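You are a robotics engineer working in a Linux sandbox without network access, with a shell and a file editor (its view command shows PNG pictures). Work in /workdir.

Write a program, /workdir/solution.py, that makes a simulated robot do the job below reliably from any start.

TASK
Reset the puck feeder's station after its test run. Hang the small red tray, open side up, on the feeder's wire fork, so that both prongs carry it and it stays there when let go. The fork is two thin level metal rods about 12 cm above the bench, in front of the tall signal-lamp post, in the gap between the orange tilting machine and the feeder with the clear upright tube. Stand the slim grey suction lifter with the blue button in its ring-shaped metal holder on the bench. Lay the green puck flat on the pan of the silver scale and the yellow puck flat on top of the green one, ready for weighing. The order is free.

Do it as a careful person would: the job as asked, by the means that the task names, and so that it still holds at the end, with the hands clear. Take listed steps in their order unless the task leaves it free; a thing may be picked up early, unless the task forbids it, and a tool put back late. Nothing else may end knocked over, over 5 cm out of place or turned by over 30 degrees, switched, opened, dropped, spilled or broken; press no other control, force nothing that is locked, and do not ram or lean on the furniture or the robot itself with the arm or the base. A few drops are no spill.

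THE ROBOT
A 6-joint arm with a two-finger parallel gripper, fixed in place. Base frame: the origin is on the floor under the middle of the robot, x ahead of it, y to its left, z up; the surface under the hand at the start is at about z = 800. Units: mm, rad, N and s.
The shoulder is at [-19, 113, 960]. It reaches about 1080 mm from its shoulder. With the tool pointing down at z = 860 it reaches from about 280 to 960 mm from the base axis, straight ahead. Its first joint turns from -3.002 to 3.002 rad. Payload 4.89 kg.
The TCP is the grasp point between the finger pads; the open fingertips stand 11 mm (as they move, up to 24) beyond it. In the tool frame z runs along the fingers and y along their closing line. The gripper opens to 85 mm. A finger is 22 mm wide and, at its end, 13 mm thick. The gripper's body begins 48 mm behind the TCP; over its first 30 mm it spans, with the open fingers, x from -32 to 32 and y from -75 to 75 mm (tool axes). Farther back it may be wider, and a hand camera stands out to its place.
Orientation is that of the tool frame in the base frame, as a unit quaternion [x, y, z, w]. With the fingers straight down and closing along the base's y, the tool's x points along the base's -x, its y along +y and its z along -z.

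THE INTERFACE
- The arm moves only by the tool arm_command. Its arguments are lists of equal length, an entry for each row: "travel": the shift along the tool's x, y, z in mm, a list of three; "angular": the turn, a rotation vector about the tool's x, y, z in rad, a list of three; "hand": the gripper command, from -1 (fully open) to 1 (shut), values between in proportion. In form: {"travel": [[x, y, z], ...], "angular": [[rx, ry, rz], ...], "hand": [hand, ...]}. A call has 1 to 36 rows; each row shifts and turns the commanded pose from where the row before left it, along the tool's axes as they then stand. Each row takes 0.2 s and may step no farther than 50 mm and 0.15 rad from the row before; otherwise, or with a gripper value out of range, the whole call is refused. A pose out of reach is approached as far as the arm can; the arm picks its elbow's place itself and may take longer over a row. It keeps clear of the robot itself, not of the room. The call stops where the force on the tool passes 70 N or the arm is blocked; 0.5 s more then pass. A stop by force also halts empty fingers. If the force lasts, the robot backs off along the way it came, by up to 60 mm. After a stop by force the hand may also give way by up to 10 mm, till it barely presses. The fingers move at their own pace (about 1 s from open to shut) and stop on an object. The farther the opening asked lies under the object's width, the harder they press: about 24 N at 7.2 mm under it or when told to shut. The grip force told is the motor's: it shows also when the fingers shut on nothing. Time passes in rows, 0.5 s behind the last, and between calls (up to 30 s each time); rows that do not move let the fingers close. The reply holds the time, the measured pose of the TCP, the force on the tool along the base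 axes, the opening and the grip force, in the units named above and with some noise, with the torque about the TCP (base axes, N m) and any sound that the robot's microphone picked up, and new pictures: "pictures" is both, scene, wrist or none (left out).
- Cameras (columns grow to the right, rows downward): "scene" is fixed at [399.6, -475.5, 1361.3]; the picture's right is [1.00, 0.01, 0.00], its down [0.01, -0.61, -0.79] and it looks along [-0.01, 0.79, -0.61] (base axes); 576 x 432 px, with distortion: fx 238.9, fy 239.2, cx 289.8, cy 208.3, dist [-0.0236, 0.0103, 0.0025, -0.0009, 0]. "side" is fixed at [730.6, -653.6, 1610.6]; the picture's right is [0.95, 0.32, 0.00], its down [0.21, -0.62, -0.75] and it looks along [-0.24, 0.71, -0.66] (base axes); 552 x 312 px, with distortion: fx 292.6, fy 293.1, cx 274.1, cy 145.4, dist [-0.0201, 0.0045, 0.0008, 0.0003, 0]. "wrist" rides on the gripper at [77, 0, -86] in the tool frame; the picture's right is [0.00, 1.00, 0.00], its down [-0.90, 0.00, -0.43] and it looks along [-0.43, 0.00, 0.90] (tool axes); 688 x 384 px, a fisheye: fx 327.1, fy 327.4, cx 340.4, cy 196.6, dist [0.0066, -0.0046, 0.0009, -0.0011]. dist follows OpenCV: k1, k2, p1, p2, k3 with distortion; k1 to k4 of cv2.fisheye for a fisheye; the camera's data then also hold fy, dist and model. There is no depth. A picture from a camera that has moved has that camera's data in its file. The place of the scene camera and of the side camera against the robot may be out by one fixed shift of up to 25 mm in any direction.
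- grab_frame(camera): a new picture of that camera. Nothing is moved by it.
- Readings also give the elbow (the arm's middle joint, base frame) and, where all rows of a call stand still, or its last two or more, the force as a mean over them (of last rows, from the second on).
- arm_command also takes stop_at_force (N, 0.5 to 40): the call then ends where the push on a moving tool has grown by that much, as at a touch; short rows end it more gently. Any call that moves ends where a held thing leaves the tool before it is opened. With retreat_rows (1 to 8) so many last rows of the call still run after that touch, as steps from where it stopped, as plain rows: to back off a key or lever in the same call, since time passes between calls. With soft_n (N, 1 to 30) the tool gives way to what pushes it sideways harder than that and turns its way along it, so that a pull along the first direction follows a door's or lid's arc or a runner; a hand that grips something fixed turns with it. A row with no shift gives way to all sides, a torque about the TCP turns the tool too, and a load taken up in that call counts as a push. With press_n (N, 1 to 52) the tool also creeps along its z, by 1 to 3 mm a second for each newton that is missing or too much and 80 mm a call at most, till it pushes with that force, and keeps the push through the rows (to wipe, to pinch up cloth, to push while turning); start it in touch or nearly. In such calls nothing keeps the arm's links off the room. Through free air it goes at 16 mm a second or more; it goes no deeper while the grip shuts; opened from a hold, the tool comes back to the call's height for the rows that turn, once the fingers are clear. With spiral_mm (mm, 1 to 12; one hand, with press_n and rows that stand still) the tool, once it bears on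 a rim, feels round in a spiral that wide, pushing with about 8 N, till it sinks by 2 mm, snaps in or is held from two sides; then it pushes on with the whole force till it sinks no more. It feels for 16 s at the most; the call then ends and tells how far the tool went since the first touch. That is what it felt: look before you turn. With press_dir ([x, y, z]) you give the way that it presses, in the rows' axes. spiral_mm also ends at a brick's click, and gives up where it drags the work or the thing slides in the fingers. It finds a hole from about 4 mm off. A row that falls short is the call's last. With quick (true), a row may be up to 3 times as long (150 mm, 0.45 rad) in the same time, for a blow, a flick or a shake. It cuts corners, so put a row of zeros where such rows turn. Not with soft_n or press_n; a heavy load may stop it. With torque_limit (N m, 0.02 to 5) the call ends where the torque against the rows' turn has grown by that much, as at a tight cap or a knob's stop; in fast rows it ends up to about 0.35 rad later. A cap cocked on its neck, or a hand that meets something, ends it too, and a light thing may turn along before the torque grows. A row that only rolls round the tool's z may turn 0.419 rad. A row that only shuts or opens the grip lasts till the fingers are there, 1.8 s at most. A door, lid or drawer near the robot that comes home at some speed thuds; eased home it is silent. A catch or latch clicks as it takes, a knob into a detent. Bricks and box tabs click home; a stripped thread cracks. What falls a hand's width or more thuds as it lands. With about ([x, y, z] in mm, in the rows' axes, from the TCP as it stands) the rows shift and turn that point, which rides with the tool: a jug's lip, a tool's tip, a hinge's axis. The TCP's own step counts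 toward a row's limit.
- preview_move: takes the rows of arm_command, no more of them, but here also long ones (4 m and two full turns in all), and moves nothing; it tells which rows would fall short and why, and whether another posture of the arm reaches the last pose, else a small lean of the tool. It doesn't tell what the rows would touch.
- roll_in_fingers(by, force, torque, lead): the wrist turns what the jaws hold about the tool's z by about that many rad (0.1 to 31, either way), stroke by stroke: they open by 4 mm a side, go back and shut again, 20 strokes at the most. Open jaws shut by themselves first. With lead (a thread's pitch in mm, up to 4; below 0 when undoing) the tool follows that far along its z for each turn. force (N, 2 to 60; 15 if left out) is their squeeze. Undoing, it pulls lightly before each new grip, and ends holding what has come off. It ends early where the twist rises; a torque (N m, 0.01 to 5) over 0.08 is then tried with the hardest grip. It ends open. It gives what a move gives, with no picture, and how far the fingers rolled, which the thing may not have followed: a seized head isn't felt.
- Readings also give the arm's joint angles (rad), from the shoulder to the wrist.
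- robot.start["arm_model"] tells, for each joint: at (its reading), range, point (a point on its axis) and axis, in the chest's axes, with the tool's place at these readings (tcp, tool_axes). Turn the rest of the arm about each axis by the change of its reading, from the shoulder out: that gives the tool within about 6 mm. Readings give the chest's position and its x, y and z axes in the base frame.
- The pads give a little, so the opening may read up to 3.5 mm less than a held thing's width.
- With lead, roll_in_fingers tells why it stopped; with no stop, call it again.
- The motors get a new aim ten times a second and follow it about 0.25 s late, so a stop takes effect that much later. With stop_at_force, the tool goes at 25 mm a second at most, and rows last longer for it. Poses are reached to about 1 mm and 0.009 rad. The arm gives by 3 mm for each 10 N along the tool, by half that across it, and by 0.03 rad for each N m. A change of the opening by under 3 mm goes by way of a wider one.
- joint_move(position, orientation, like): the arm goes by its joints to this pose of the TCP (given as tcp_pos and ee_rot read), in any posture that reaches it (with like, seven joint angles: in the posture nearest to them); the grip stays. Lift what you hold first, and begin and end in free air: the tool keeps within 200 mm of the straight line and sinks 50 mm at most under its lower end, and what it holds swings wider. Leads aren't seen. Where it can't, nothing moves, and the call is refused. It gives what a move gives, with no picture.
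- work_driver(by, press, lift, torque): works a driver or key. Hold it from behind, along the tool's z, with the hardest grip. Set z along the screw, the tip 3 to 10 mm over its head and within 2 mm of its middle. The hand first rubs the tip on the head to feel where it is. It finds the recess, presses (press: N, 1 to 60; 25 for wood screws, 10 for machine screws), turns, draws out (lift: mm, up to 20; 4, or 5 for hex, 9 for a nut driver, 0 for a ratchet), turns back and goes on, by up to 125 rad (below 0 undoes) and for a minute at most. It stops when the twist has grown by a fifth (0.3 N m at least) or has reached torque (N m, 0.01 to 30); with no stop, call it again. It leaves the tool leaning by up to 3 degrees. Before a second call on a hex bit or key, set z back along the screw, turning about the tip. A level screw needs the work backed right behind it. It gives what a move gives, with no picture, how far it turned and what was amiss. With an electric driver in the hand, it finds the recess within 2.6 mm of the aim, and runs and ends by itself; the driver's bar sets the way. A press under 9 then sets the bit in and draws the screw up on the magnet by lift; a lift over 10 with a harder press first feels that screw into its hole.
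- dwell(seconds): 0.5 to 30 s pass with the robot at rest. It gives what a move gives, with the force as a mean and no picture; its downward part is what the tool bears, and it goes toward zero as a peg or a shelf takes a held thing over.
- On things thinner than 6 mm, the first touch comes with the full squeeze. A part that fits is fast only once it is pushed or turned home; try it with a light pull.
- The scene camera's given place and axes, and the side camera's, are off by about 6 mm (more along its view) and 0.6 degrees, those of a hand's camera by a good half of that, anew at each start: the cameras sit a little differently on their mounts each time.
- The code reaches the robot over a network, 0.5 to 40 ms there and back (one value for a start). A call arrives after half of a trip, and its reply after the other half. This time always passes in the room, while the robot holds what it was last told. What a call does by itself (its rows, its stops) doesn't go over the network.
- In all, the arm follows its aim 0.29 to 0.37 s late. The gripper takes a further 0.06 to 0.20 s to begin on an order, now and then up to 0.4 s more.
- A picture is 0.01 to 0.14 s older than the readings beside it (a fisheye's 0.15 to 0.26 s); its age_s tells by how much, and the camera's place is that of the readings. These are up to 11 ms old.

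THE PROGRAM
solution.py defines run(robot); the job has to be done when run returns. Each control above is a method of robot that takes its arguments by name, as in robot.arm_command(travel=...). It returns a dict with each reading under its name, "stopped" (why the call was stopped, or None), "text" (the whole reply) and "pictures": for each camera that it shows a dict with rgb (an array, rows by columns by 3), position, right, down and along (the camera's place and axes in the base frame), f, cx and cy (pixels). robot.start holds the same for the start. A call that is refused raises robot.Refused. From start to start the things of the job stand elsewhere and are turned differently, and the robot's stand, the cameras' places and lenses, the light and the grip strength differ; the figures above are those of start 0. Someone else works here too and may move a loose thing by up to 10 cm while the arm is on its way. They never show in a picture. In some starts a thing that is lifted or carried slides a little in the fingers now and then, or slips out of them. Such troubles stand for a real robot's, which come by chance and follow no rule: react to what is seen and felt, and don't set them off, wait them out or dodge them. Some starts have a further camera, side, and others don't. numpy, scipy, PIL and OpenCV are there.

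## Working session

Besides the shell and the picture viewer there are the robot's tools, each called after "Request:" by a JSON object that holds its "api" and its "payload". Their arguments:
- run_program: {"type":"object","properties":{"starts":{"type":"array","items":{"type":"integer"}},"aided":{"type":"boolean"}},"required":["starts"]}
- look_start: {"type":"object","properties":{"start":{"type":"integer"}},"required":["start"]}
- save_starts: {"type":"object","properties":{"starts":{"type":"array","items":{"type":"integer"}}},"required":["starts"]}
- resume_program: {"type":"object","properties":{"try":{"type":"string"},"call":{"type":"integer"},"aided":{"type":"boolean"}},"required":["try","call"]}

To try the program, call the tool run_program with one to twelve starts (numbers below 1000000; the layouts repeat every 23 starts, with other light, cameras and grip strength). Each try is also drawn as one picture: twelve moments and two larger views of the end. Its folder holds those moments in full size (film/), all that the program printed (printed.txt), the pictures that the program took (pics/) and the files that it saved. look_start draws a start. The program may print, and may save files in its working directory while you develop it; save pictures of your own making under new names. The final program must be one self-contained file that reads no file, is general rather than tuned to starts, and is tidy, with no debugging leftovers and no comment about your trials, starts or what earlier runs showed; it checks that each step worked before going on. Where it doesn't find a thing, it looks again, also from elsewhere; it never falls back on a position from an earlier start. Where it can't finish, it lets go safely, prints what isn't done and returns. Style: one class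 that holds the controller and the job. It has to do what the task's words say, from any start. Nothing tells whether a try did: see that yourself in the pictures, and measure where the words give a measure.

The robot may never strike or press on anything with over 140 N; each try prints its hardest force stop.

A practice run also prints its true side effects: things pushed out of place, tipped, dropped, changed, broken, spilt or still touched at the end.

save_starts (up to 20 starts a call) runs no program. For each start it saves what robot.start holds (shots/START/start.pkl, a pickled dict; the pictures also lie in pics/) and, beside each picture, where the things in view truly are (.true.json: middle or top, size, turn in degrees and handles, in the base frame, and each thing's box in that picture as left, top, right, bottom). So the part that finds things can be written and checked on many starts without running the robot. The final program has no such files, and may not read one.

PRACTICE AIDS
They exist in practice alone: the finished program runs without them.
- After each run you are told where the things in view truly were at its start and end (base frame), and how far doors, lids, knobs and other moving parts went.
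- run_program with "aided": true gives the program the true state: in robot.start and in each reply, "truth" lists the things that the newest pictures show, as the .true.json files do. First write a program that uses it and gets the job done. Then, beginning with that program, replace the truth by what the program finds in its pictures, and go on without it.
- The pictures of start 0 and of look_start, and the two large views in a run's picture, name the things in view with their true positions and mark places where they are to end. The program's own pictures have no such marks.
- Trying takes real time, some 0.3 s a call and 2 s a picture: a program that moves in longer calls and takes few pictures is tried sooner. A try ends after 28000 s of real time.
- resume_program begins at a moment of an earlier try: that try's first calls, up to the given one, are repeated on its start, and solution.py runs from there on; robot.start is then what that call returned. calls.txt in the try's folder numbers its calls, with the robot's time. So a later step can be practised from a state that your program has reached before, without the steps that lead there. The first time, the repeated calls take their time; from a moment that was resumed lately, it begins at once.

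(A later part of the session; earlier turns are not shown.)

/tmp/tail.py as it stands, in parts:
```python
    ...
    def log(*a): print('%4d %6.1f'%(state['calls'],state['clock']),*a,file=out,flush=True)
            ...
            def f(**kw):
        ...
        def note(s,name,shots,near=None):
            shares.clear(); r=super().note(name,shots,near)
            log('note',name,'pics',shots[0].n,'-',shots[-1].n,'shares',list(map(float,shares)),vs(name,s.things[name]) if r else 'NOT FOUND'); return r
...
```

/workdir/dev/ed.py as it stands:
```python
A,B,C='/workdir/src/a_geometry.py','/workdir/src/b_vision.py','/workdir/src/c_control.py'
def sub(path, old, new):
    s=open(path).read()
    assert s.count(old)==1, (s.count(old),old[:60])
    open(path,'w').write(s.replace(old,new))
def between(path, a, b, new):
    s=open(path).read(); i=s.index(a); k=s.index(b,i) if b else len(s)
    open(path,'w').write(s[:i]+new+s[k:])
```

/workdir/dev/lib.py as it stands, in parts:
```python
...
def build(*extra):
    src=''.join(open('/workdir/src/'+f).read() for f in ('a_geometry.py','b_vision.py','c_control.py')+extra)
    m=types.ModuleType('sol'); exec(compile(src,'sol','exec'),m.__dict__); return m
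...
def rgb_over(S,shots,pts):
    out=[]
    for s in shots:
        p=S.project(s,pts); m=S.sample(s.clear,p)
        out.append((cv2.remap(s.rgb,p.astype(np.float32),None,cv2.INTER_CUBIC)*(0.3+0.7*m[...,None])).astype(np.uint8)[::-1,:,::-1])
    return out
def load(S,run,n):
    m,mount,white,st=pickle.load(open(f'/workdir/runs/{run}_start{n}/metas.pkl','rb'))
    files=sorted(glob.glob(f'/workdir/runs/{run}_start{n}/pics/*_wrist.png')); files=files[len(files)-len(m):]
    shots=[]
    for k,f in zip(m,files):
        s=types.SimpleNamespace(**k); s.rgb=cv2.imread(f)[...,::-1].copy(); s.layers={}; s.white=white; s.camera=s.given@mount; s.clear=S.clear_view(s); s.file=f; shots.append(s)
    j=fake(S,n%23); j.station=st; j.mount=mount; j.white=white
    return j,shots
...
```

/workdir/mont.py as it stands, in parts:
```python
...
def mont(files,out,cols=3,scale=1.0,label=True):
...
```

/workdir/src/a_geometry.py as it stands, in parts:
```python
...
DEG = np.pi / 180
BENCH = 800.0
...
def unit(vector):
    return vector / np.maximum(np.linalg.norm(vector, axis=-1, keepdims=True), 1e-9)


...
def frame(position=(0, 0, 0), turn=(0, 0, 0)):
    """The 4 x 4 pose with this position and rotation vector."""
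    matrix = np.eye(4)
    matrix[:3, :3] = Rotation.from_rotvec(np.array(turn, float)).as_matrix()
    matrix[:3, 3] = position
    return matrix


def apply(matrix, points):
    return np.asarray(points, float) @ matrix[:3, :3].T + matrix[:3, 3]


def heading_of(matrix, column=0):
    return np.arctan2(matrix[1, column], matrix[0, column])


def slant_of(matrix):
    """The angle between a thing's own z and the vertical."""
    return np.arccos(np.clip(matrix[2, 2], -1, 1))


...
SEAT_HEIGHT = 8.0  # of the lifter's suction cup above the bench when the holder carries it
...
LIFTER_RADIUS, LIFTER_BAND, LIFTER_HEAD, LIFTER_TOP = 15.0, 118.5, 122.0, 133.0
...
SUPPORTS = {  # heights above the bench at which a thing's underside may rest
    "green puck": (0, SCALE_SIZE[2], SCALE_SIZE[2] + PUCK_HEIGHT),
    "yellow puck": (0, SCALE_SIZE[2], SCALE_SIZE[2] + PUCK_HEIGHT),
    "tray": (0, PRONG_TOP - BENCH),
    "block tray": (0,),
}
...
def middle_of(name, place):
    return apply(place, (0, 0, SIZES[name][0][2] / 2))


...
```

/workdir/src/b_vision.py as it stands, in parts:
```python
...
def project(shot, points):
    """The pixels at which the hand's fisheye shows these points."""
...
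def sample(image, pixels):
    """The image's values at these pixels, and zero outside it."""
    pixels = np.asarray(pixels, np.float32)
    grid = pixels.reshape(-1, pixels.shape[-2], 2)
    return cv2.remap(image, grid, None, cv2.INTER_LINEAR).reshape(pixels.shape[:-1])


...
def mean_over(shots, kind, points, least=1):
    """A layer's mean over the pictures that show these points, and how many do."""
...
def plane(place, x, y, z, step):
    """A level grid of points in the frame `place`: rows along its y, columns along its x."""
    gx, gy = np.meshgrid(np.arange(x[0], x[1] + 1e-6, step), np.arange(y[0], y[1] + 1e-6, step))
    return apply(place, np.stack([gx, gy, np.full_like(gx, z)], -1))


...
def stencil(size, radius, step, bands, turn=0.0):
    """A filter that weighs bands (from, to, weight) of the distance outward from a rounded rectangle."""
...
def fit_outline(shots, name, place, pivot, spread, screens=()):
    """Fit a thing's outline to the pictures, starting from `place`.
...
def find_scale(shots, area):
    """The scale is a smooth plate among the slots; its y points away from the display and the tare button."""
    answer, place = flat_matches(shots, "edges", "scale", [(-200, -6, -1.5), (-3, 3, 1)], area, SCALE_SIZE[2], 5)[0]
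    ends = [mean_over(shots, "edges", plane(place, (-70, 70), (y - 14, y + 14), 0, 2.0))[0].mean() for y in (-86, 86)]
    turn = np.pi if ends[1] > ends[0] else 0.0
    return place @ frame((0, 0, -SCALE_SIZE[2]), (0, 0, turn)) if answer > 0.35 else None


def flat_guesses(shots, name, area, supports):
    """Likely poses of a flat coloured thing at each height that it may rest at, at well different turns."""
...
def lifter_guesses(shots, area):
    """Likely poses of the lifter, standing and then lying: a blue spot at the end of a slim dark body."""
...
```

View /tmp/m.png

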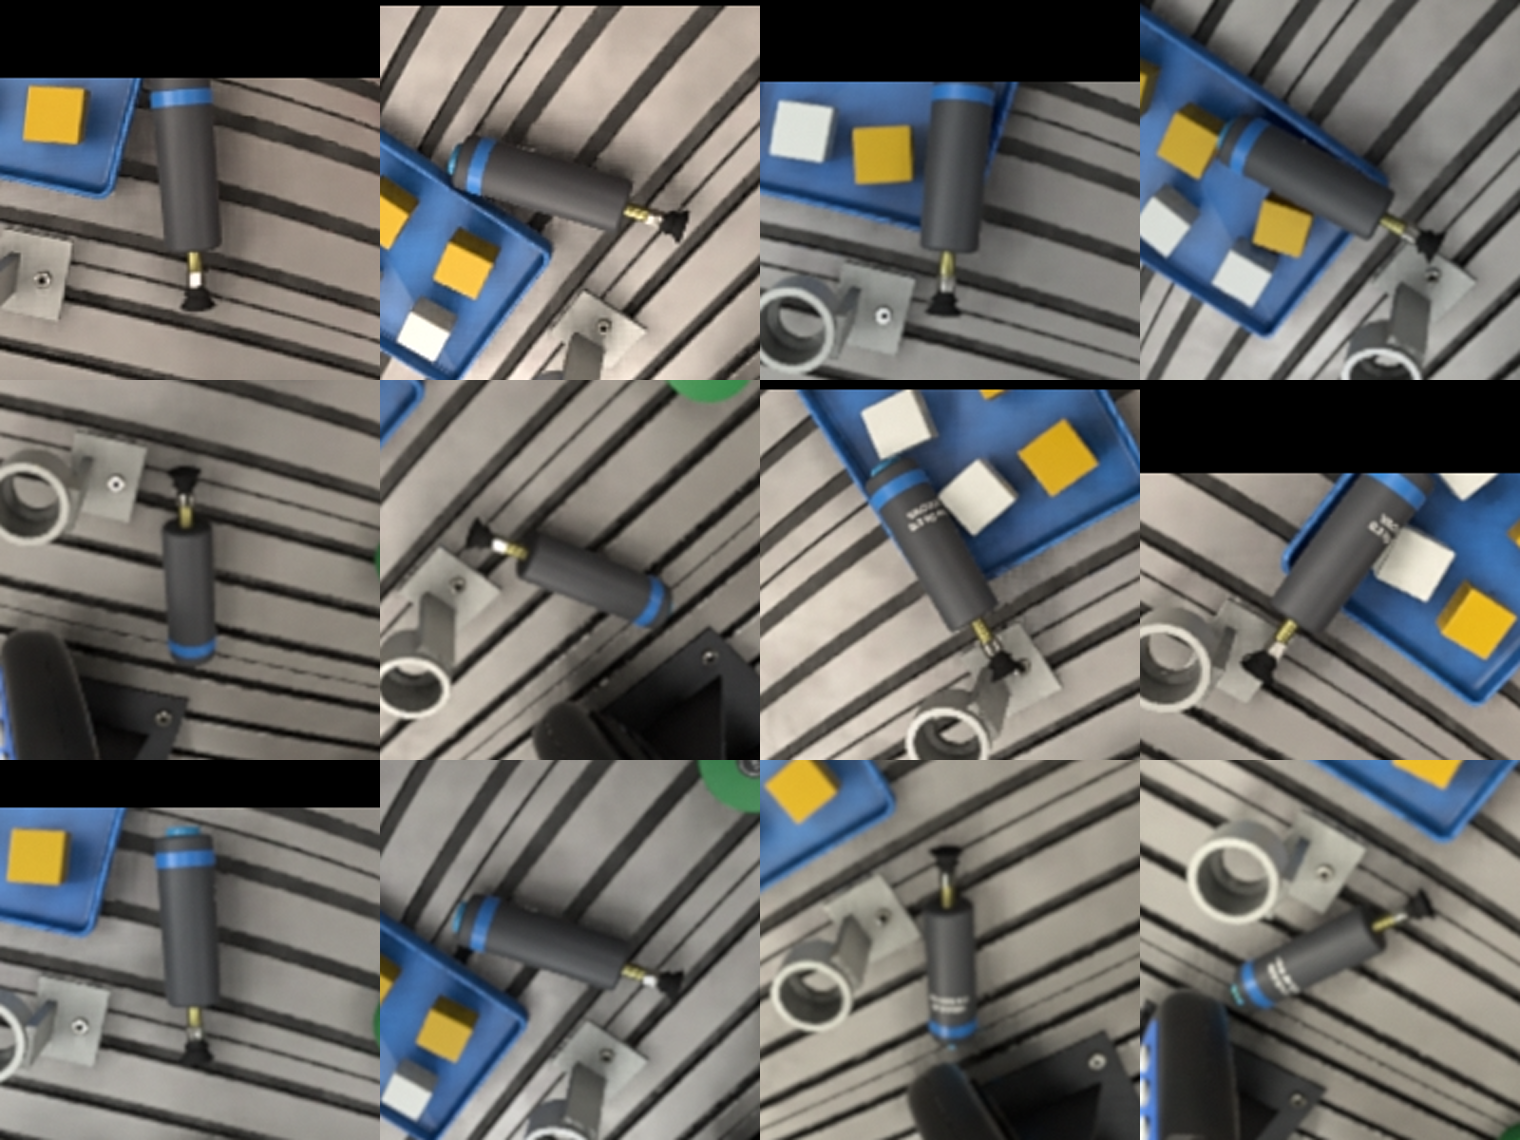

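```bash
cd /workdir && python3 - <<'EOF'
import sys; sys.path.insert(0,'dev')
from ed import *
between(B,'def lifter_guesses(','def prong_offset','''def distinct(found, count):
    """The best few poses of (score, pose) pairs that lie well apart."""
    kept = []
    for _, place in sorted(found, key=lambda match: -match[0]):
        if len(kept) < count and all(np.linalg.norm((place - other)[:3, 2:] * (50, 1)) > 15 for other in kept):
            kept.append(place)
    return kept


def standing_guesses(shots, area):
    """Likely poses of the upright lifter: a blue spot on top of a slim dark body."""
    spot_filter = stencil((18, 18), 9, 3.0, [(-9, -1, 1), (5, 15, -1)])
    probes = np.array([[(0, side, z) for z in (45, 62, 80, 98)] for side in (-8, 0, 8)])
    found = []
    for foot in (0, SEAT_HEIGHT):
        grid = plane(*area, BENCH + foot + LIFTER_TOP, 3.0)
        spot = cv2.filter2D(mean_over(shots, "blue", grid, least=min(len(shots), 2))[0], -1, spot_filter).ravel()
        best = np.argsort(spot)[-500:]
        feet = grid.reshape(-1, 3)[best] - (0, 0, LIFTER_TOP)
        dark, _ = mean_over(shots, "dark", feet[:, None, None] + probes)
        band, _ = mean_over(shots, "blue", feet + (0, 0, LIFTER_BAND))
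        scores = spot[best] * (dark.mean(2).min(1) + dark.mean(1).min(1)) * (1 + band)
        found += [(scores[k], frame(feet[k])) for k in np.argsort(scores)[-60:]]
    return distinct(found, 3)


def lying_guesses(shots, area):
    """Likely poses of the fallen lifter: a dark body with a blue band round one end and a dark cup at the other."""
    found = []
    for height, slope in ((LIFTER_RADIUS + 1, 0.0), (LIFTER_RADIUS + 6, -0.15)):
        grid = plane(*area, BENCH + height + 4, 3.0)
        dark, blue = (mean_over(shots, kind, grid, least=min(len(shots), 2))[0] for kind in ("dark", "blue"))
        beside_body = cv2.dilate(cv2.erode(dark, np.ones((5, 5))), np.ones((13, 13)))
        bands = grid.reshape(-1, 3)[np.argsort((cv2.blur(blue, (2, 2)) * beside_body).ravel())[-500:]] - (0, 0, 4)
        for turn in np.arange(0, 360, 6) * DEG:
            attitude = frame(turn=(0, 0, turn)) @ frame(turn=(0, np.pi / 2 - slope, 0))

            def seen(kind, heights, sides):
                probes = apply(attitude, [[(0, side, z - LIFTER_BAND) for side in sides] for z in heights]) + (0, 0, 3)
                return mean_over(shots, kind, bands[:, None, None] + probes)[0]

            body = seen("dark", (42, 58, 74, 90, 105), (-9, 0, 9))
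            contrast = body.mean(1).min(1) + body.mean(2).min(1) - seen("dark", (45, 70, 95), (-23, 23)).mean((1, 2))
            ends = seen("dark", (5,), (-3, 3)).mean((1, 2)) - seen("dark", (24,), (-9, 0, 9)).mean((1, 2))
            scores = seen("blue", (LIFTER_BAND,), (-9, 0, 9)).mean((1, 2)) * contrast * (1 + ends)
            k = scores.argmax()
            found.append((scores[k], frame(bands[k]) @ attitude @ frame((0, 0, -LIFTER_BAND))))
    return distinct(found, 4)


''')
between(B,'def find_thing(',None,'''def guesses_for(shots, name, area, last):
    """Likely poses of a thing, the likeliest first.  With `last`, it is taken to rest as it did there."""
    if name != "lifter":
        yield from flat_guesses(shots, name, area, SUPPORTS[name] if last is None else [last[2, 3] - BENCH])
        return
    if last is not None:
        yield last
    yield from standing_guesses(shots, area)
    yield from lying_guesses(shots, area)


def find_thing(shots, name, area, screens, hints, last=None):
    """A thing's pose as these pictures show it, or None."""
    if name == "scale":
        return find_scale(shots, area)
    enough, plain = (0.42, 0.55) if name == "lifter" else (0.5, 0.8)
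    best, best_share = None, enough
    for guess in itertools.chain(guesses_for(shots, name, area, last), hints):
        pivot = frame(middle_of(name, guess))
        place, share = fit_outline(shots, name, guess, pivot, (8, 8, 0, 0, 0, 0.15), screens)
        if last is None and share < 0.85:
            free, free_share = fit_outline(shots, name, place, pivot, (8, 8, 8, 0.15, 0.15, 0.15), screens)
            if free_share - 0.1 > share or share < best_share < free_share - 0.03:
                place, share = free, free_share - 0.03
        if share > best_share:
            best, best_share = place, share
        if best_share > plain:
            break
    return best
''')
EOF
cat > dev/e25.py <<'EOF'
# lifter finder on logged picture groups: e25.py run starts...
import sys,time,re; sys.path.insert(0,'dev')
from lib import *
S=build(); np.set_printoptions(suppress=True,precision=1,linewidth=200)
fo=S.fit_outline; shares=[]
def fo2(*a):
    r=fo(*a); shares.append(round(float(r[1]),2)); return r
S.fit_outline=fo2
def true_pose(sh,a,b):
    for s in sh[a:b+1]+sh[b+1:b+12]+sh[a::-1]:
        t=[t for t in s.truth if t['name']=='suction lifter']; u=[t for t in s.truth if t['name']=='lifter button']
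        if t and (u or t[0]['tilt']<1):
            z=-S.unit(np.array(u[0]['axis'])) if u else np.array([0,0,1.]); ax=np.cross([0,0,1],z); P=S.frame(t[0]['centre'],S.unit(ax)*np.arccos(np.clip(z[2],-1,1)))
            return P@S.frame((0,0,-64.5))
if __name__=='__main__':
  run=sys.argv[1]
  for n in map(int,sys.argv[2:]):
    j,sh=load(S,run,n); L=[l for l in open(f'runs/{run}_start{n}/log.txt') if 'note lifter' in l][:9]; out=[]
    for l in L[1:]:
        a,b=map(int,re.search(r'pics (\d+) - (\d+)',l).groups()); T=true_pose(sh,a,b); j.things={'lifter':S.frame((1,-1,0))@T}
        near=None if b-a>1 else S.middle_of('lifter',T)+(20,20,0)
        shares.clear(); t=time.time(); r=j.note('lifter',sh[a:b+1],near); P=j.things['lifter']
        print(n,'%d-%d'%(a,b),'tilt %d'%(S.slant_of(T)/S.DEG),shares[:2],'..',shares[6:],('err %s %.1f'%(S.apply(P,(0,0,64.5))-S.apply(T,(0,0,64.5)),np.arccos(min(1,P[:3,2]@T[:3,2]))/S.DEG)) if r else 'NOT FOUND','%.1fs'%(time.time()-t))
EOF
export OMP_NUM_THREADS=1 OPENBLAS_NUM_THREADS=1; python3 dev/e25.py 017 1 4 7 > /tmp/a.txt 2>&1 & python3 dev/e25.py 017 9 12 15 > /tmp/b.txt 2>&1; wait; cut -c1-170 /tmp/a.txt /tmp/b.txt
```

```text
1 11-11 tilt 0 [0.63] .. [] err [0.7 0.3 0. ] 0.0 0.3s
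1 13-14 tilt 90 [0.07, 0.07] .. [0.18, 0.21, 0.14, 0.15, 0.14, 0.15, 0.18, 0.2] NOT FOUND 8.1s
1 15-15 tilt 90 [0.47, 0.07] .. [0.13, 0.18] err [1.3 1.3 0. ] 0.1 2.8s
1 16-17 tilt 90 [0.12, 0.22] .. [0.12, 0.13, 0.1, 0.12, 0.24, 0.47, 0.14, 0.16] err [1.2 1.4 0.8] 1.0 8.1s
1 18-24 tilt 90 [0.15, 0.2] .. [0.16, 0.23, 0.13, 0.16, 0.19, 0.18, 0.11, 0.13] NOT FOUND 19.6s
1 25-32 tilt 90 [0.12, 0.19] .. [0.19, 0.21, 0.18, 0.18, 0.17, 0.14, 0.14, 0.15] NOT FOUND 19.8s
1 33-39 tilt 90 [0.16, 0.23] .. [0.16, 0.21, 0.14, 0.15, 0.14, 0.18, 0.11, 0.13] NOT FOUND 20.3s
1 40-47 tilt 90 [0.13, 0.22] .. [0.18, 0.19, 0.23, 0.22, 0.24, 0.24, 0.2, 0.18] NOT FOUND 19.5s
4 11-11 tilt 0 [0.62] .. [] err [1.4 0.  0. ] 0.0 0.3s
4 13-14 tilt 98 [0.12, 0.16] .. [0.11, 0.19, 0.15, 0.17, 0.12, 0.26, 0.25, 0.3] NOT FOUND 7.9s
4 15-21 tilt 98 [0.11, 0.15] .. [0.51, 0.5, 0.2, 0.52, 0.1, 0.16, 0.2, 0.19] err [ 1.3 -0.2  1.1] 0.6 19.8s
4 22-29 tilt 98 [0.12, 0.23] .. [0.48, 0.54, 0.19, 0.2, 0.5, 0.52, 0.49, 0.52] err [ 3.3 -0.2  1.1] 0.6 19.0s
4 30-36 tilt 98 [0.12, 0.18] .. [0.22, 0.22, 0.13, 0.12, 0.51, 0.5, 0.11, 0.13] err [1.6 0.  1.1] 0.6 19.1s
4 37-44 tilt 98 [0.1, 0.26] .. [0.49, 0.5, 0.2, 0.24, 0.13, 0.17, 0.24, 0.21] err [3.  2.5 1.1] 5.4 18.8s
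4 45-51 tilt 98 [0.1, 0.15] .. [0.51, 0.51, 0.12, 0.12, 0.19, 0.54, 0.11, 0.16] err [ 1.4 -0.1  1.1] 0.6 18.5s
4 52-59 tilt 98 [0.12, 0.22] .. [0.51, 0.55, 0.15, 0.18, 0.18, 0.23, 0.12, 0.14] err [2.9 2.6 1.1] 5.1 18.2s
7 11-11 tilt 0 [0.57] .. [] err [-0.6 -0.1  0. ] 0.0 0.2s
7 13-14 tilt 89 [0.12, 0.19] .. [0.52, 0.53, 0.14, 0.19, 0.32, 0.51, 0.15, 0.2] err [-0.  -0.9  0. ] 0.2 7.6s
7 15-15 tilt 89 [0.56] .. [] err [ 0.4 -0.9  0. ] 0.0 0.2s
7 16-17 tilt 89 [0.09, 0.12] .. [0.13, 0.15, 0.14, 0.13, 0.11, 0.15, 0.13, 0.15] NOT FOUND 8.1s
7 18-18 tilt 89 [0.15, 0.19] .. [0.23, 0.3] NOT FOUND 3.0s
7 19-20 tilt 89 [0.12, 0.13] .. [0.21, 0.22, 0.16, 0.17, 0.15, 0.18, 0.15, 0.13] NOT FOUND 7.5s
7 21-21 tilt 89 [0.27, 0.18] .. [0.32, 0.19] NOT FOUND 2.9s
7 22-23 tilt 89 [0.08, 0.08] .. [0.19, 0.19, 0.13, 0.2, 0.12, 0.13, 0.15, 0.15] NOT FOUND 8.1s
9 11-11 tilt 0 [0.54, 0.47] .. [0.17, 0.17] err [-0.9 -0.1  0.5] 0.0 3.1s
9 13-14 tilt 98 [0.19, 0.18] .. [0.47, 0.47, 0.36, 0.47, 0.15, 0.15, 0.14, 0.15] err [-0.9 -1.   0.1] 0.0 8.1s
9 15-21 tilt 98 [0.14, 0.21] .. [0.17, 0.18, 0.17, 0.16, 0.11, 0.15, 0.16, 0.19] NOT FOUND 18.9s
9 22-29 tilt 98 [0.13, 0.21] .. [0.15, 0.21, 0.15, 0.18, 0.19, 0.2, 0.15, 0.18] NOT FOUND 18.8s
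9 30-36 tilt 98 [0.12, 0.22] .. [0.17, 0.17, 0.14, 0.14, 0.17, 0.16, 0.19, 0.21] NOT FOUND 20.5s
9 37-44 tilt 98 [0.14, 0.21] .. [0.18, 0.16, 0.16, 0.16, 0.2, 0.2, 0.15, 0.19] NOT FOUND 20.4s
9 45-51 tilt 98 [0.14, 0.21] .. [0.16, 0.15, 0.19, 0.18, 0.17, 0.19, 0.16, 0.19] NOT FOUND 18.7s
9 52-59 tilt 98 [0.14, 0.23] .. [0.13, 0.2, 0.15, 0.2, 0.2, 0.18, 0.21, 0.21] NOT FOUND 19.5s
12 11-11 tilt 0 [0.62] .. [] err [-0.6 -0.6  0. ] 0.0 0.2s
12 13-14 tilt 90 [0.11, 0.22] .. [0.19, 0.19, 0.17, 0.19, 0.58, 0.62] err [0.6 0.7 0. ] 0.1 6.9s
12 15-15 tilt 90 [0.67] .. [] err [0.9 0.2 0. ] 0.1 0.3s
12 16-17 tilt 90 [0.12, 0.17] .. [0.19, 0.19, 0.13, 0.14, 0.17, 0.15, 0.2, 0.21] NOT FOUND 8.0s
12 18-24 tilt 90 [0.11, 0.19] .. [0.22, 0.21, 0.55, 0.55, 0.14, 0.14, 0.18, 0.2] err [ 0.4 -0.  -0. ] 0.1 19.3s
12 25-25 tilt 90 [0.6] .. [] err [1.  0.5 0. ] 0.1 0.3s
12 26-27 tilt 90 [0.14, 0.17] .. [0.17, 0.22, 0.18, 0.22, 0.16, 0.14, 0.16, 0.15] NOT FOUND 7.9s
12 28-34 tilt 90 [0.11, 0.22] .. [0.18, 0.16, 0.56, 0.58] err [ 0.4  0.  -0. ] 0.0 14.7s
15 11-11 tilt 0 [0.52, 0.42] .. [0.1, 0.14] err [-0.5  0.   0. ] 0.0 2.9s
15 13-14 tilt 89 [0.14, 0.17] .. [0.16, 0.18, 0.11, 0.18, 0.23, 0.4, 0.12, 0.18] NOT FOUND 7.7s
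15 15-21 tilt 89 [0.12, 0.2] .. [0.14, 0.2, 0.13, 0.17, 0.14, 0.17, 0.14, 0.17] NOT FOUND 18.7s
15 22-29 tilt 89 [0.18, 0.24] .. [0.16, 0.19, 0.17, 0.19, 0.26, 0.38, 0.16, 0.19] NOT FOUND 18.0s
15 30-36 tilt 89 [0.1, 0.17] .. [0.15, 0.18, 0.12, 0.11, 0.13, 0.16, 0.13, 0.13] NOT FOUND 18.7s
15 37-44 tilt 89 [0.22, 0.25] .. [0.19, 0.17, 0.25, 0.45, 0.12, 0.15, 0.14, 0.17] NOT FOUND 19.1s
15 45-51 tilt 89 [0.12, 0.19] .. [0.14, 0.2, 0.12, 0.16, 0.13, 0.12, 0.14, 0.17] NOT FOUND 17.8s
15 52-59 tilt 89 [0.21, 0.26] .. [0.18, 0.18, 0.12, 0.15, 0.25, 0.39, 0.15, 0.14] NOT FOUND 19.4s
```

```bash
cd /workdir && cat > /tmp/t.py <<'EOF'
import sys; sys.path.insert(0,'dev')
from e25 import *
ims=[]
for n,a,b in ((1,13,14),(7,16,17),(15,13,14),(9,15,21),(12,16,17),(15,15,21)):
    j,sh=load(S,'017',n); T=true_pose(sh,a,b); shots=sh[a:b+1]; m=S.middle_of('lifter',T)
    area=S.frame(m*(1,1,0),(0,0,S.heading_of(j.station))),(-150,150),(-150,150)
    g=S.plane(*area,820,1.0); rg=rgb_over(S,shots,g); cnt=sum(S.sample(s.clear,S.project(s,g)) for s in shots)[::-1]
    d=S.mean_over(shots,'dark',g,2)[0][::-1]; bl=S.mean_over(shots,'blue',g,2)[0][::-1]
    im=(np.stack([np.maximum(bl,0),d,d],-1)*255).astype(np.uint8).copy()
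    for k,P in enumerate(S.lying_guesses(shots,area)):
        q=S.apply(np.linalg.inv(area[0]),S.apply(P,[(0,0,0),(0,0,118)]))[:,:2]*(1,-1)+150; q=q.astype(int)
        cv2.line(im,tuple(q[0]),tuple(q[1]),(0,0,255),1); cv2.putText(im,str(k),tuple(q[1]),0,0.4,(0,255,0))
    ims+=[rg[0],im]
mont(ims,'/tmp/m.png',4,1.3)
EOF
python3 /tmp/t.py
```

```text
(no output)
```

View /tmp/m.png

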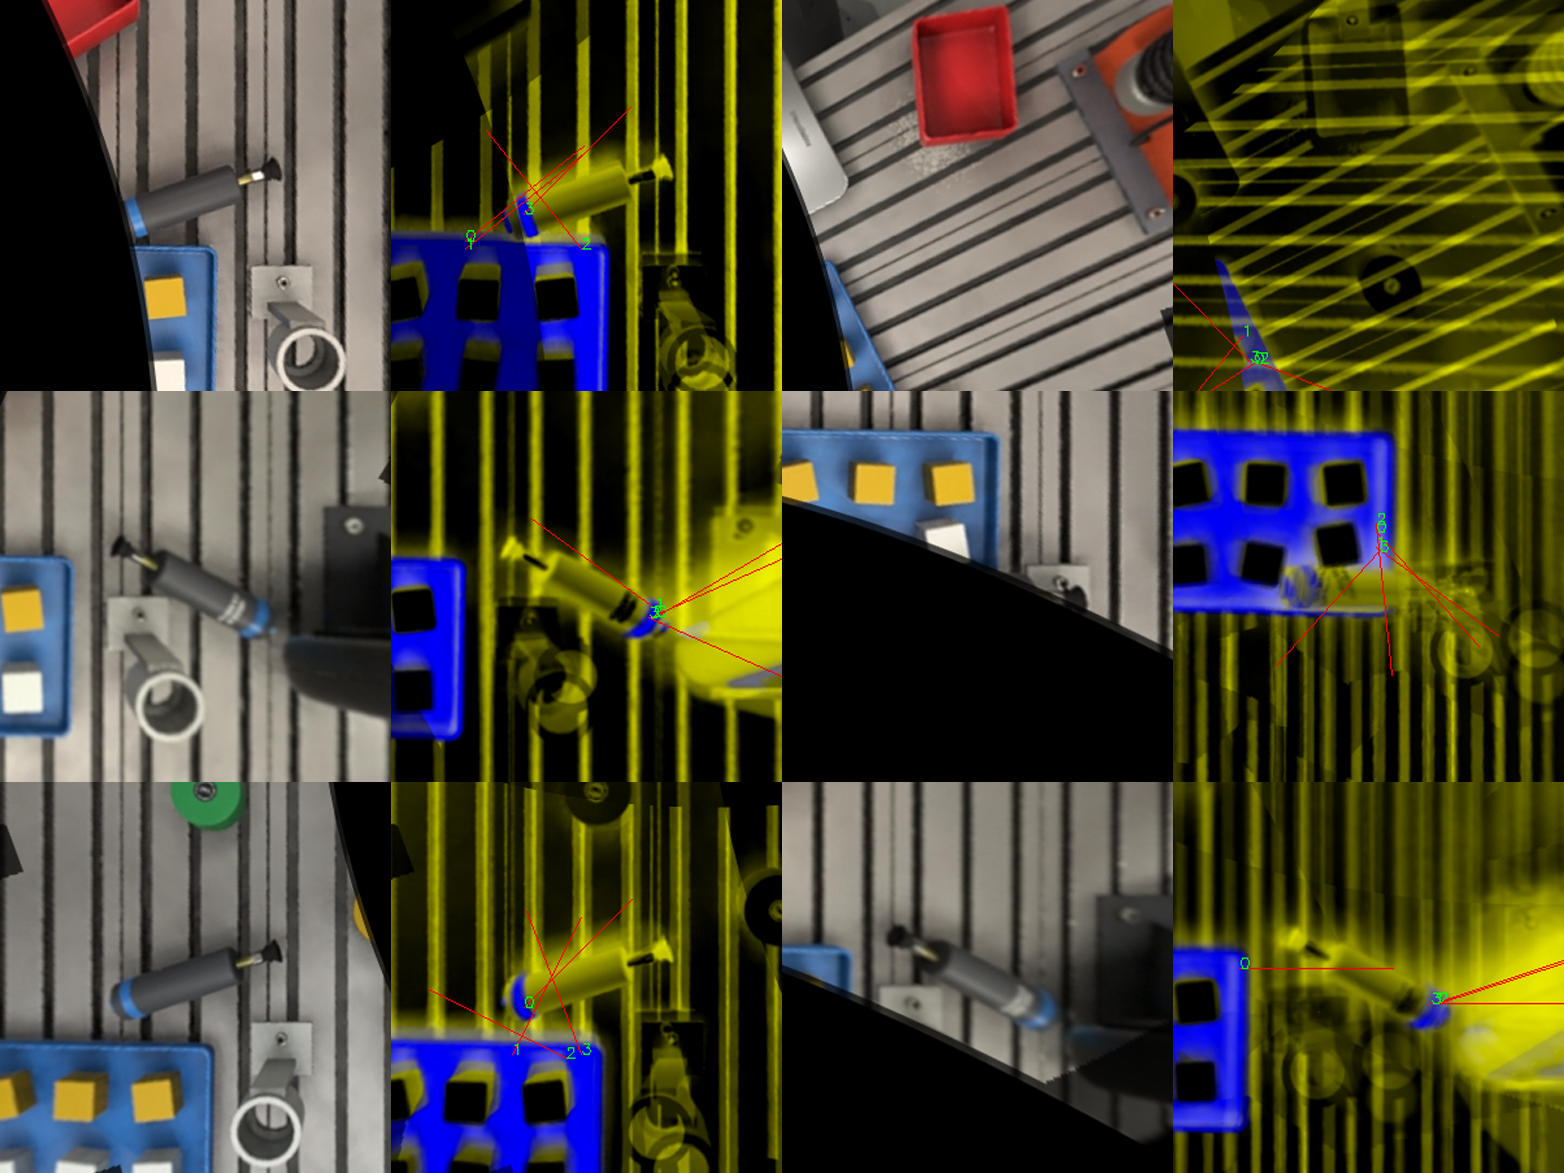

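```bash
cd /workdir && python3 - <<'EOF'
import sys; sys.path.insert(0,'dev')
from ed import *
sub('/workdir/dev/lib.py',"""pics/*_wrist.png'));""","""pics/*_wrist.png'),key=lambda f:int(f.split('/')[-1].split('_')[0]));""")
between(B,'def lying_guesses(','def prong_offset','''def lying_guesses(shots, area):
    """Likely poses of the fallen lifter: a dark body with a blue band round one end and a dark cup at the other."""
    found, half = [], LIFTER_TOP / 2
    for height, slope in ((LIFTER_RADIUS + 1, 0.0), (LIFTER_RADIUS + 13, -0.15)):
        grid = plane(*area, BENCH + height + 3, 3.0)
        dark, blue = (mean_over(shots, kind, grid, least=min(len(shots), 2))[0] for kind in ("dark", "blue"))
        for turn in np.arange(0, 360, 6) * DEG:
            along, aside, _ = plane(frame((half, 0, 0), (0, 0, -turn)), (-72, 72), (-72, 72), 0, 3.0).transpose(2, 0, 1)

            def patch(image, start, end, left, right):
                mask = (along > start) & (along < end) & (aside > left) & (aside < right)
                return cv2.filter2D(image, -1, (mask / mask.sum()).astype(np.float32))

            body = np.minimum(patch(dark, 37, 108, -13, 0), patch(dark, 37, 108, 0, 13))
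            flank = np.maximum(patch(dark, 37, 125, -28, -18), patch(dark, 37, 125, 18, 28))
            cup, neck = patch(dark, 0, 10, -7, 7), patch(dark, 15, 29, -13, 13)
            band = patch(blue, 111, 123, -13, 13) - patch(blue, 50, 103, -11, 11)
            scores = np.maximum(body - 0.7 * flank + 0.3 * cup - 0.6 * neck, 0) * np.sqrt(np.maximum(band, 0))
            middle = frame(grid.reshape(-1, 3)[scores.argmax()] - (0, 0, 3), (0, 0, turn))
            found.append((scores.max(), middle @ frame(turn=(0, np.pi / 2 - slope, 0)) @ frame((0, 0, -half))))
    return distinct(found, 3)


''')
EOF
export OMP_NUM_THREADS=1 OPENBLAS_NUM_THREADS=1; python3 dev/e25.py 017 1 4 7 > /tmp/a.txt 2>&1 & python3 dev/e25.py 017 9 12 15 > /tmp/b.txt 2>&1; wait; cut -c1-170 /tmp/a.txt /tmp/b.txt | grep -v 'tilt 0'
```

```text
1 13-14 tilt 90 [0.07, 0.07] .. [0.11, 0.12, 0.15, 0.18, 0.16, 0.17] NOT FOUND 7.5s
1 15-15 tilt 90 [0.47, 0.07] .. [0.12] err [1.3 1.3 0. ] 0.1 4.0s
1 16-17 tilt 90 [0.12, 0.22] .. [0.11, 0.15, 0.11, 0.13, 0.12, 0.13] NOT FOUND 8.0s
1 18-24 tilt 90 [0.15, 0.2] .. [0.24, 0.52, 0.1, 0.13, 0.11, 0.15] err [ 1.3  0.7 -0.3] 0.2 28.0s
1 25-32 tilt 90 [0.12, 0.19] .. [0.14, 0.17, 0.13, 0.13, 0.12, 0.15] NOT FOUND 27.2s
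1 33-39 tilt 90 [0.16, 0.23] .. [0.24, 0.31, 0.1, 0.12, 0.1, 0.12] NOT FOUND 28.7s
1 40-47 tilt 90 [0.13, 0.22] .. [0.12, 0.14, 0.12, 0.13, 0.14, 0.14] NOT FOUND 30.4s
4 13-14 tilt 98 [0.12, 0.16] .. [0.18, 0.33, 0.17, 0.17, 0.11, 0.14] NOT FOUND 8.2s
4 15-21 tilt 98 [0.11, 0.15] .. [0.1, 0.15, 0.11, 0.23, 0.1, 0.16] NOT FOUND 30.6s
4 22-29 tilt 98 [0.12, 0.23] .. [0.16, 0.32, 0.33, 0.33, 0.25, 0.29] NOT FOUND 29.9s
4 30-36 tilt 98 [0.12, 0.18] .. [0.13, 0.24, 0.11, 0.11, 0.11, 0.16] NOT FOUND 27.8s
4 37-44 tilt 98 [0.1, 0.26] .. [0.13, 0.28, 0.25, 0.28, 0.18, 0.18] NOT FOUND 25.9s
4 45-51 tilt 98 [0.1, 0.15] .. [0.12, 0.26, 0.11, 0.17, 0.12, 0.14] NOT FOUND 27.5s
4 52-59 tilt 98 [0.12, 0.22] .. [0.27, 0.3, 0.26, 0.28, 0.13, 0.18] NOT FOUND 25.9s
7 13-14 tilt 89 [0.12, 0.19] .. [0.15, 0.15, 0.12, 0.1, 0.11, 0.11] NOT FOUND 8.4s
7 15-15 tilt 89 [0.56] .. [] err [ 0.4 -0.9  0. ] 0.0 0.2s
7 16-17 tilt 89 [0.19, 0.2] .. [0.3, 0.34, 0.1, 0.11, 0.3, 0.33] NOT FOUND 7.9s
7 18-18 tilt 89 [0.54, 0.08] .. [0.14] err [ 0.4 -1.   0. ] 0.1 3.8s
7 19-20 tilt 89 [0.19, 0.19] .. [0.31, 0.36, 0.28, 0.31, 0.1, 0.11] NOT FOUND 7.6s
7 21-21 tilt 89 [0.54, 0.06] .. [0.07] err [-0.9 -1.3  0. ] 0.1 3.4s
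7 22-23 tilt 89 [0.14, 0.16] .. [0.15, 0.13, 0.1, 0.15, 0.1, 0.12] NOT FOUND 7.6s
9 13-14 tilt 98 [0.19, 0.18] .. [0.18, 0.16, 0.13, 0.16, 0.1, 0.15] NOT FOUND 7.7s
9 15-21 tilt 98 [0.14, 0.21] .. [0.15, 0.14, 0.16, 0.17, 0.11, 0.13] NOT FOUND 31.5s
9 22-29 tilt 98 [0.13, 0.21] .. [0.14, 0.17, 0.15, 0.16, 0.23, 0.24] NOT FOUND 28.9s
9 30-36 tilt 98 [0.12, 0.22] .. [0.14, 0.13, 0.17, 0.18, 0.14, 0.13] NOT FOUND 28.5s
9 37-44 tilt 98 [0.14, 0.21] .. [0.16, 0.18, 0.21, 0.22, 0.14, 0.17] NOT FOUND 29.4s
9 45-51 tilt 98 [0.14, 0.21] .. [0.14, 0.15, 0.16, 0.16, 0.14, 0.15] NOT FOUND 28.5s
9 52-59 tilt 98 [0.14, 0.23] .. [0.18, 0.2, 0.15, 0.15, 0.15, 0.15] NOT FOUND 29.3s
12 13-14 tilt 90 [0.11, 0.22] .. [0.11, 0.21, 0.16, 0.14, 0.11, 0.14] NOT FOUND 9.1s
12 15-15 tilt 90 [0.67] .. [] err [0.9 0.2 0. ] 0.1 0.3s
12 16-17 tilt 90 [0.12, 0.17] .. [0.13, 0.13, 0.11, 0.16, 0.1, 0.14] NOT FOUND 8.0s
12 18-24 tilt 90 [0.11, 0.19] .. [0.11, 0.21, 0.13, 0.13, 0.08, 0.08] NOT FOUND 29.4s
12 25-25 tilt 90 [0.6] .. [] err [1.  0.5 0. ] 0.1 0.3s
12 26-27 tilt 90 [0.14, 0.17] .. [0.14, 0.12, 0.11, 0.16, 0.16, 0.16] NOT FOUND 7.6s
12 28-34 tilt 90 [0.11, 0.22] .. [0.1, 0.21, 0.22, 0.25, 0.11, 0.13] NOT FOUND 27.9s
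15 13-14 tilt 89 [0.14, 0.17] .. [0.14, 0.16, 0.13, 0.17, 0.12, 0.11] NOT FOUND 7.4s
15 15-21 tilt 89 [0.12, 0.2] .. [0.12, 0.12, 0.12, 0.14, 0.12, 0.15] NOT FOUND 25.2s
15 22-29 tilt 89 [0.18, 0.24] .. [0.12, 0.14, 0.15, 0.15, 0.16, 0.16] NOT FOUND 26.3s
15 30-36 tilt 89 [0.1, 0.17] .. [0.12, 0.14, 0.11, 0.12, 0.16, 0.2] NOT FOUND 25.5s
15 37-44 tilt 89 [0.22, 0.25] .. [0.13, 0.17, 0.12, 0.12, 0.17, 0.17] NOT FOUND 27.0s
15 45-51 tilt 89 [0.12, 0.19] .. [0.12, 0.12, 0.1, 0.14, 0.15, 0.2] NOT FOUND 26.5s
15 52-59 tilt 89 [0.21, 0.26] .. [0.13, 0.15, 0.11, 0.13, 0.17, 0.16] NOT FOUND 26.3s
```

```bash
cd /workdir && python3 - <<'EOF'
import sys; sys.path.insert(0,'dev')
from ed import *
sub(B,'''(0, 0, 3), (0, 0, turn))''','''(0, 0, 3), (0, 0, turn + heading_of(area[0])))''')
EOF
cat > /tmp/t.py <<'EOF'
import sys; sys.path.insert(0,'dev')
from e25 import *
ims=[]
for n,a,b in ((1,13,14),(7,16,17),(15,13,14),(9,15,21),(9,13,14),(15,15,21),(4,13,14),(12,16,17)):
    j,sh=load(S,'017',n); T=true_pose(sh,a,b); shots=sh[a:b+1]; m=S.middle_of('lifter',T)
    area=S.frame(m*(1,1,0),(0,0,S.heading_of(j.station))),(-150,150),(-150,150)
    g=S.plane(*area,820,1.0)
    d=S.mean_over(shots,'dark',g,2)[0][::-1]; bl=S.mean_over(shots,'blue',g,2)[0][::-1]
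    im=(np.stack([np.maximum(bl,0),d,d],-1)*255).astype(np.uint8).copy()
    G=S.lying_guesses(shots,area)
    for k,P in enumerate(G):
        q=S.apply(np.linalg.inv(area[0]),S.apply(P,[(0,0,0),(0,0,118)]))[:,:2]*(1,-1)+150; q=q.astype(int)
        cv2.line(im,tuple(q[0]),tuple(q[1]),(0,0,255),1); cv2.putText(im,str(k),tuple(q[1]),0,0.4,(0,255,0))
    print(n,a,[(S.middle_of('lifter',P)-m).round().tolist()+[round(np.arccos(min(1,P[:3,2]@T[:3,2]))/S.DEG)] for P in G],'share at truth %.2f'%S.fit_outline(shots,'lifter',T,S.frame(m),(8,8,0,0,0,.15))[1])
    ims+=[im]
mont(ims,'/tmp/m.png',4,1.3)
EOF
python3 /tmp/t.py
```

```text
1 13 [[70.0, 6.0, 0.0, 5], [64.0, 8.0, 12.0, 14], [100.0, -28.0, 0.0, 7]] share at truth 0.49
7 16 [[6.0, 11.0, 0.0, 6], [-47.0, 127.0, 0.0, 156], [100.0, -36.0, 0.0, 168]] share at truth 0.51
15 13 [[-57.0, -54.0, 0.0, 128], [-63.0, -54.0, 12.0, 127], [-66.0, -42.0, 12.0, 168]] share at truth 0.48
9 15 [[-57.0, 147.0, -1.0, 82], [-123.0, 144.0, -13.0, 65], [-57.0, 150.0, -1.0, 84]] share at truth 0.48
9 13 [[-12.0, -3.0, -13.0, 36], [-15.0, -3.0, -1.0, 34], [54.0, 81.0, -13.0, 11]] share at truth 0.47
15 15 [[-51.0, -72.0, 0.0, 158], [-54.0, -63.0, 0.0, 152], [-57.0, -63.0, 12.0, 162]] share at truth 0.49
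4 13 [[8.0, 13.0, 0.0, 31], [17.0, -76.0, -12.0, 11], [8.0, 17.0, -12.0, 21]] share at truth 0.50
12 16 [[87.0, -19.0, 0.0, 6], [85.0, -13.0, 0.0, 30], [36.0, -155.0, 0.0, 78]] share at truth 0.47
```

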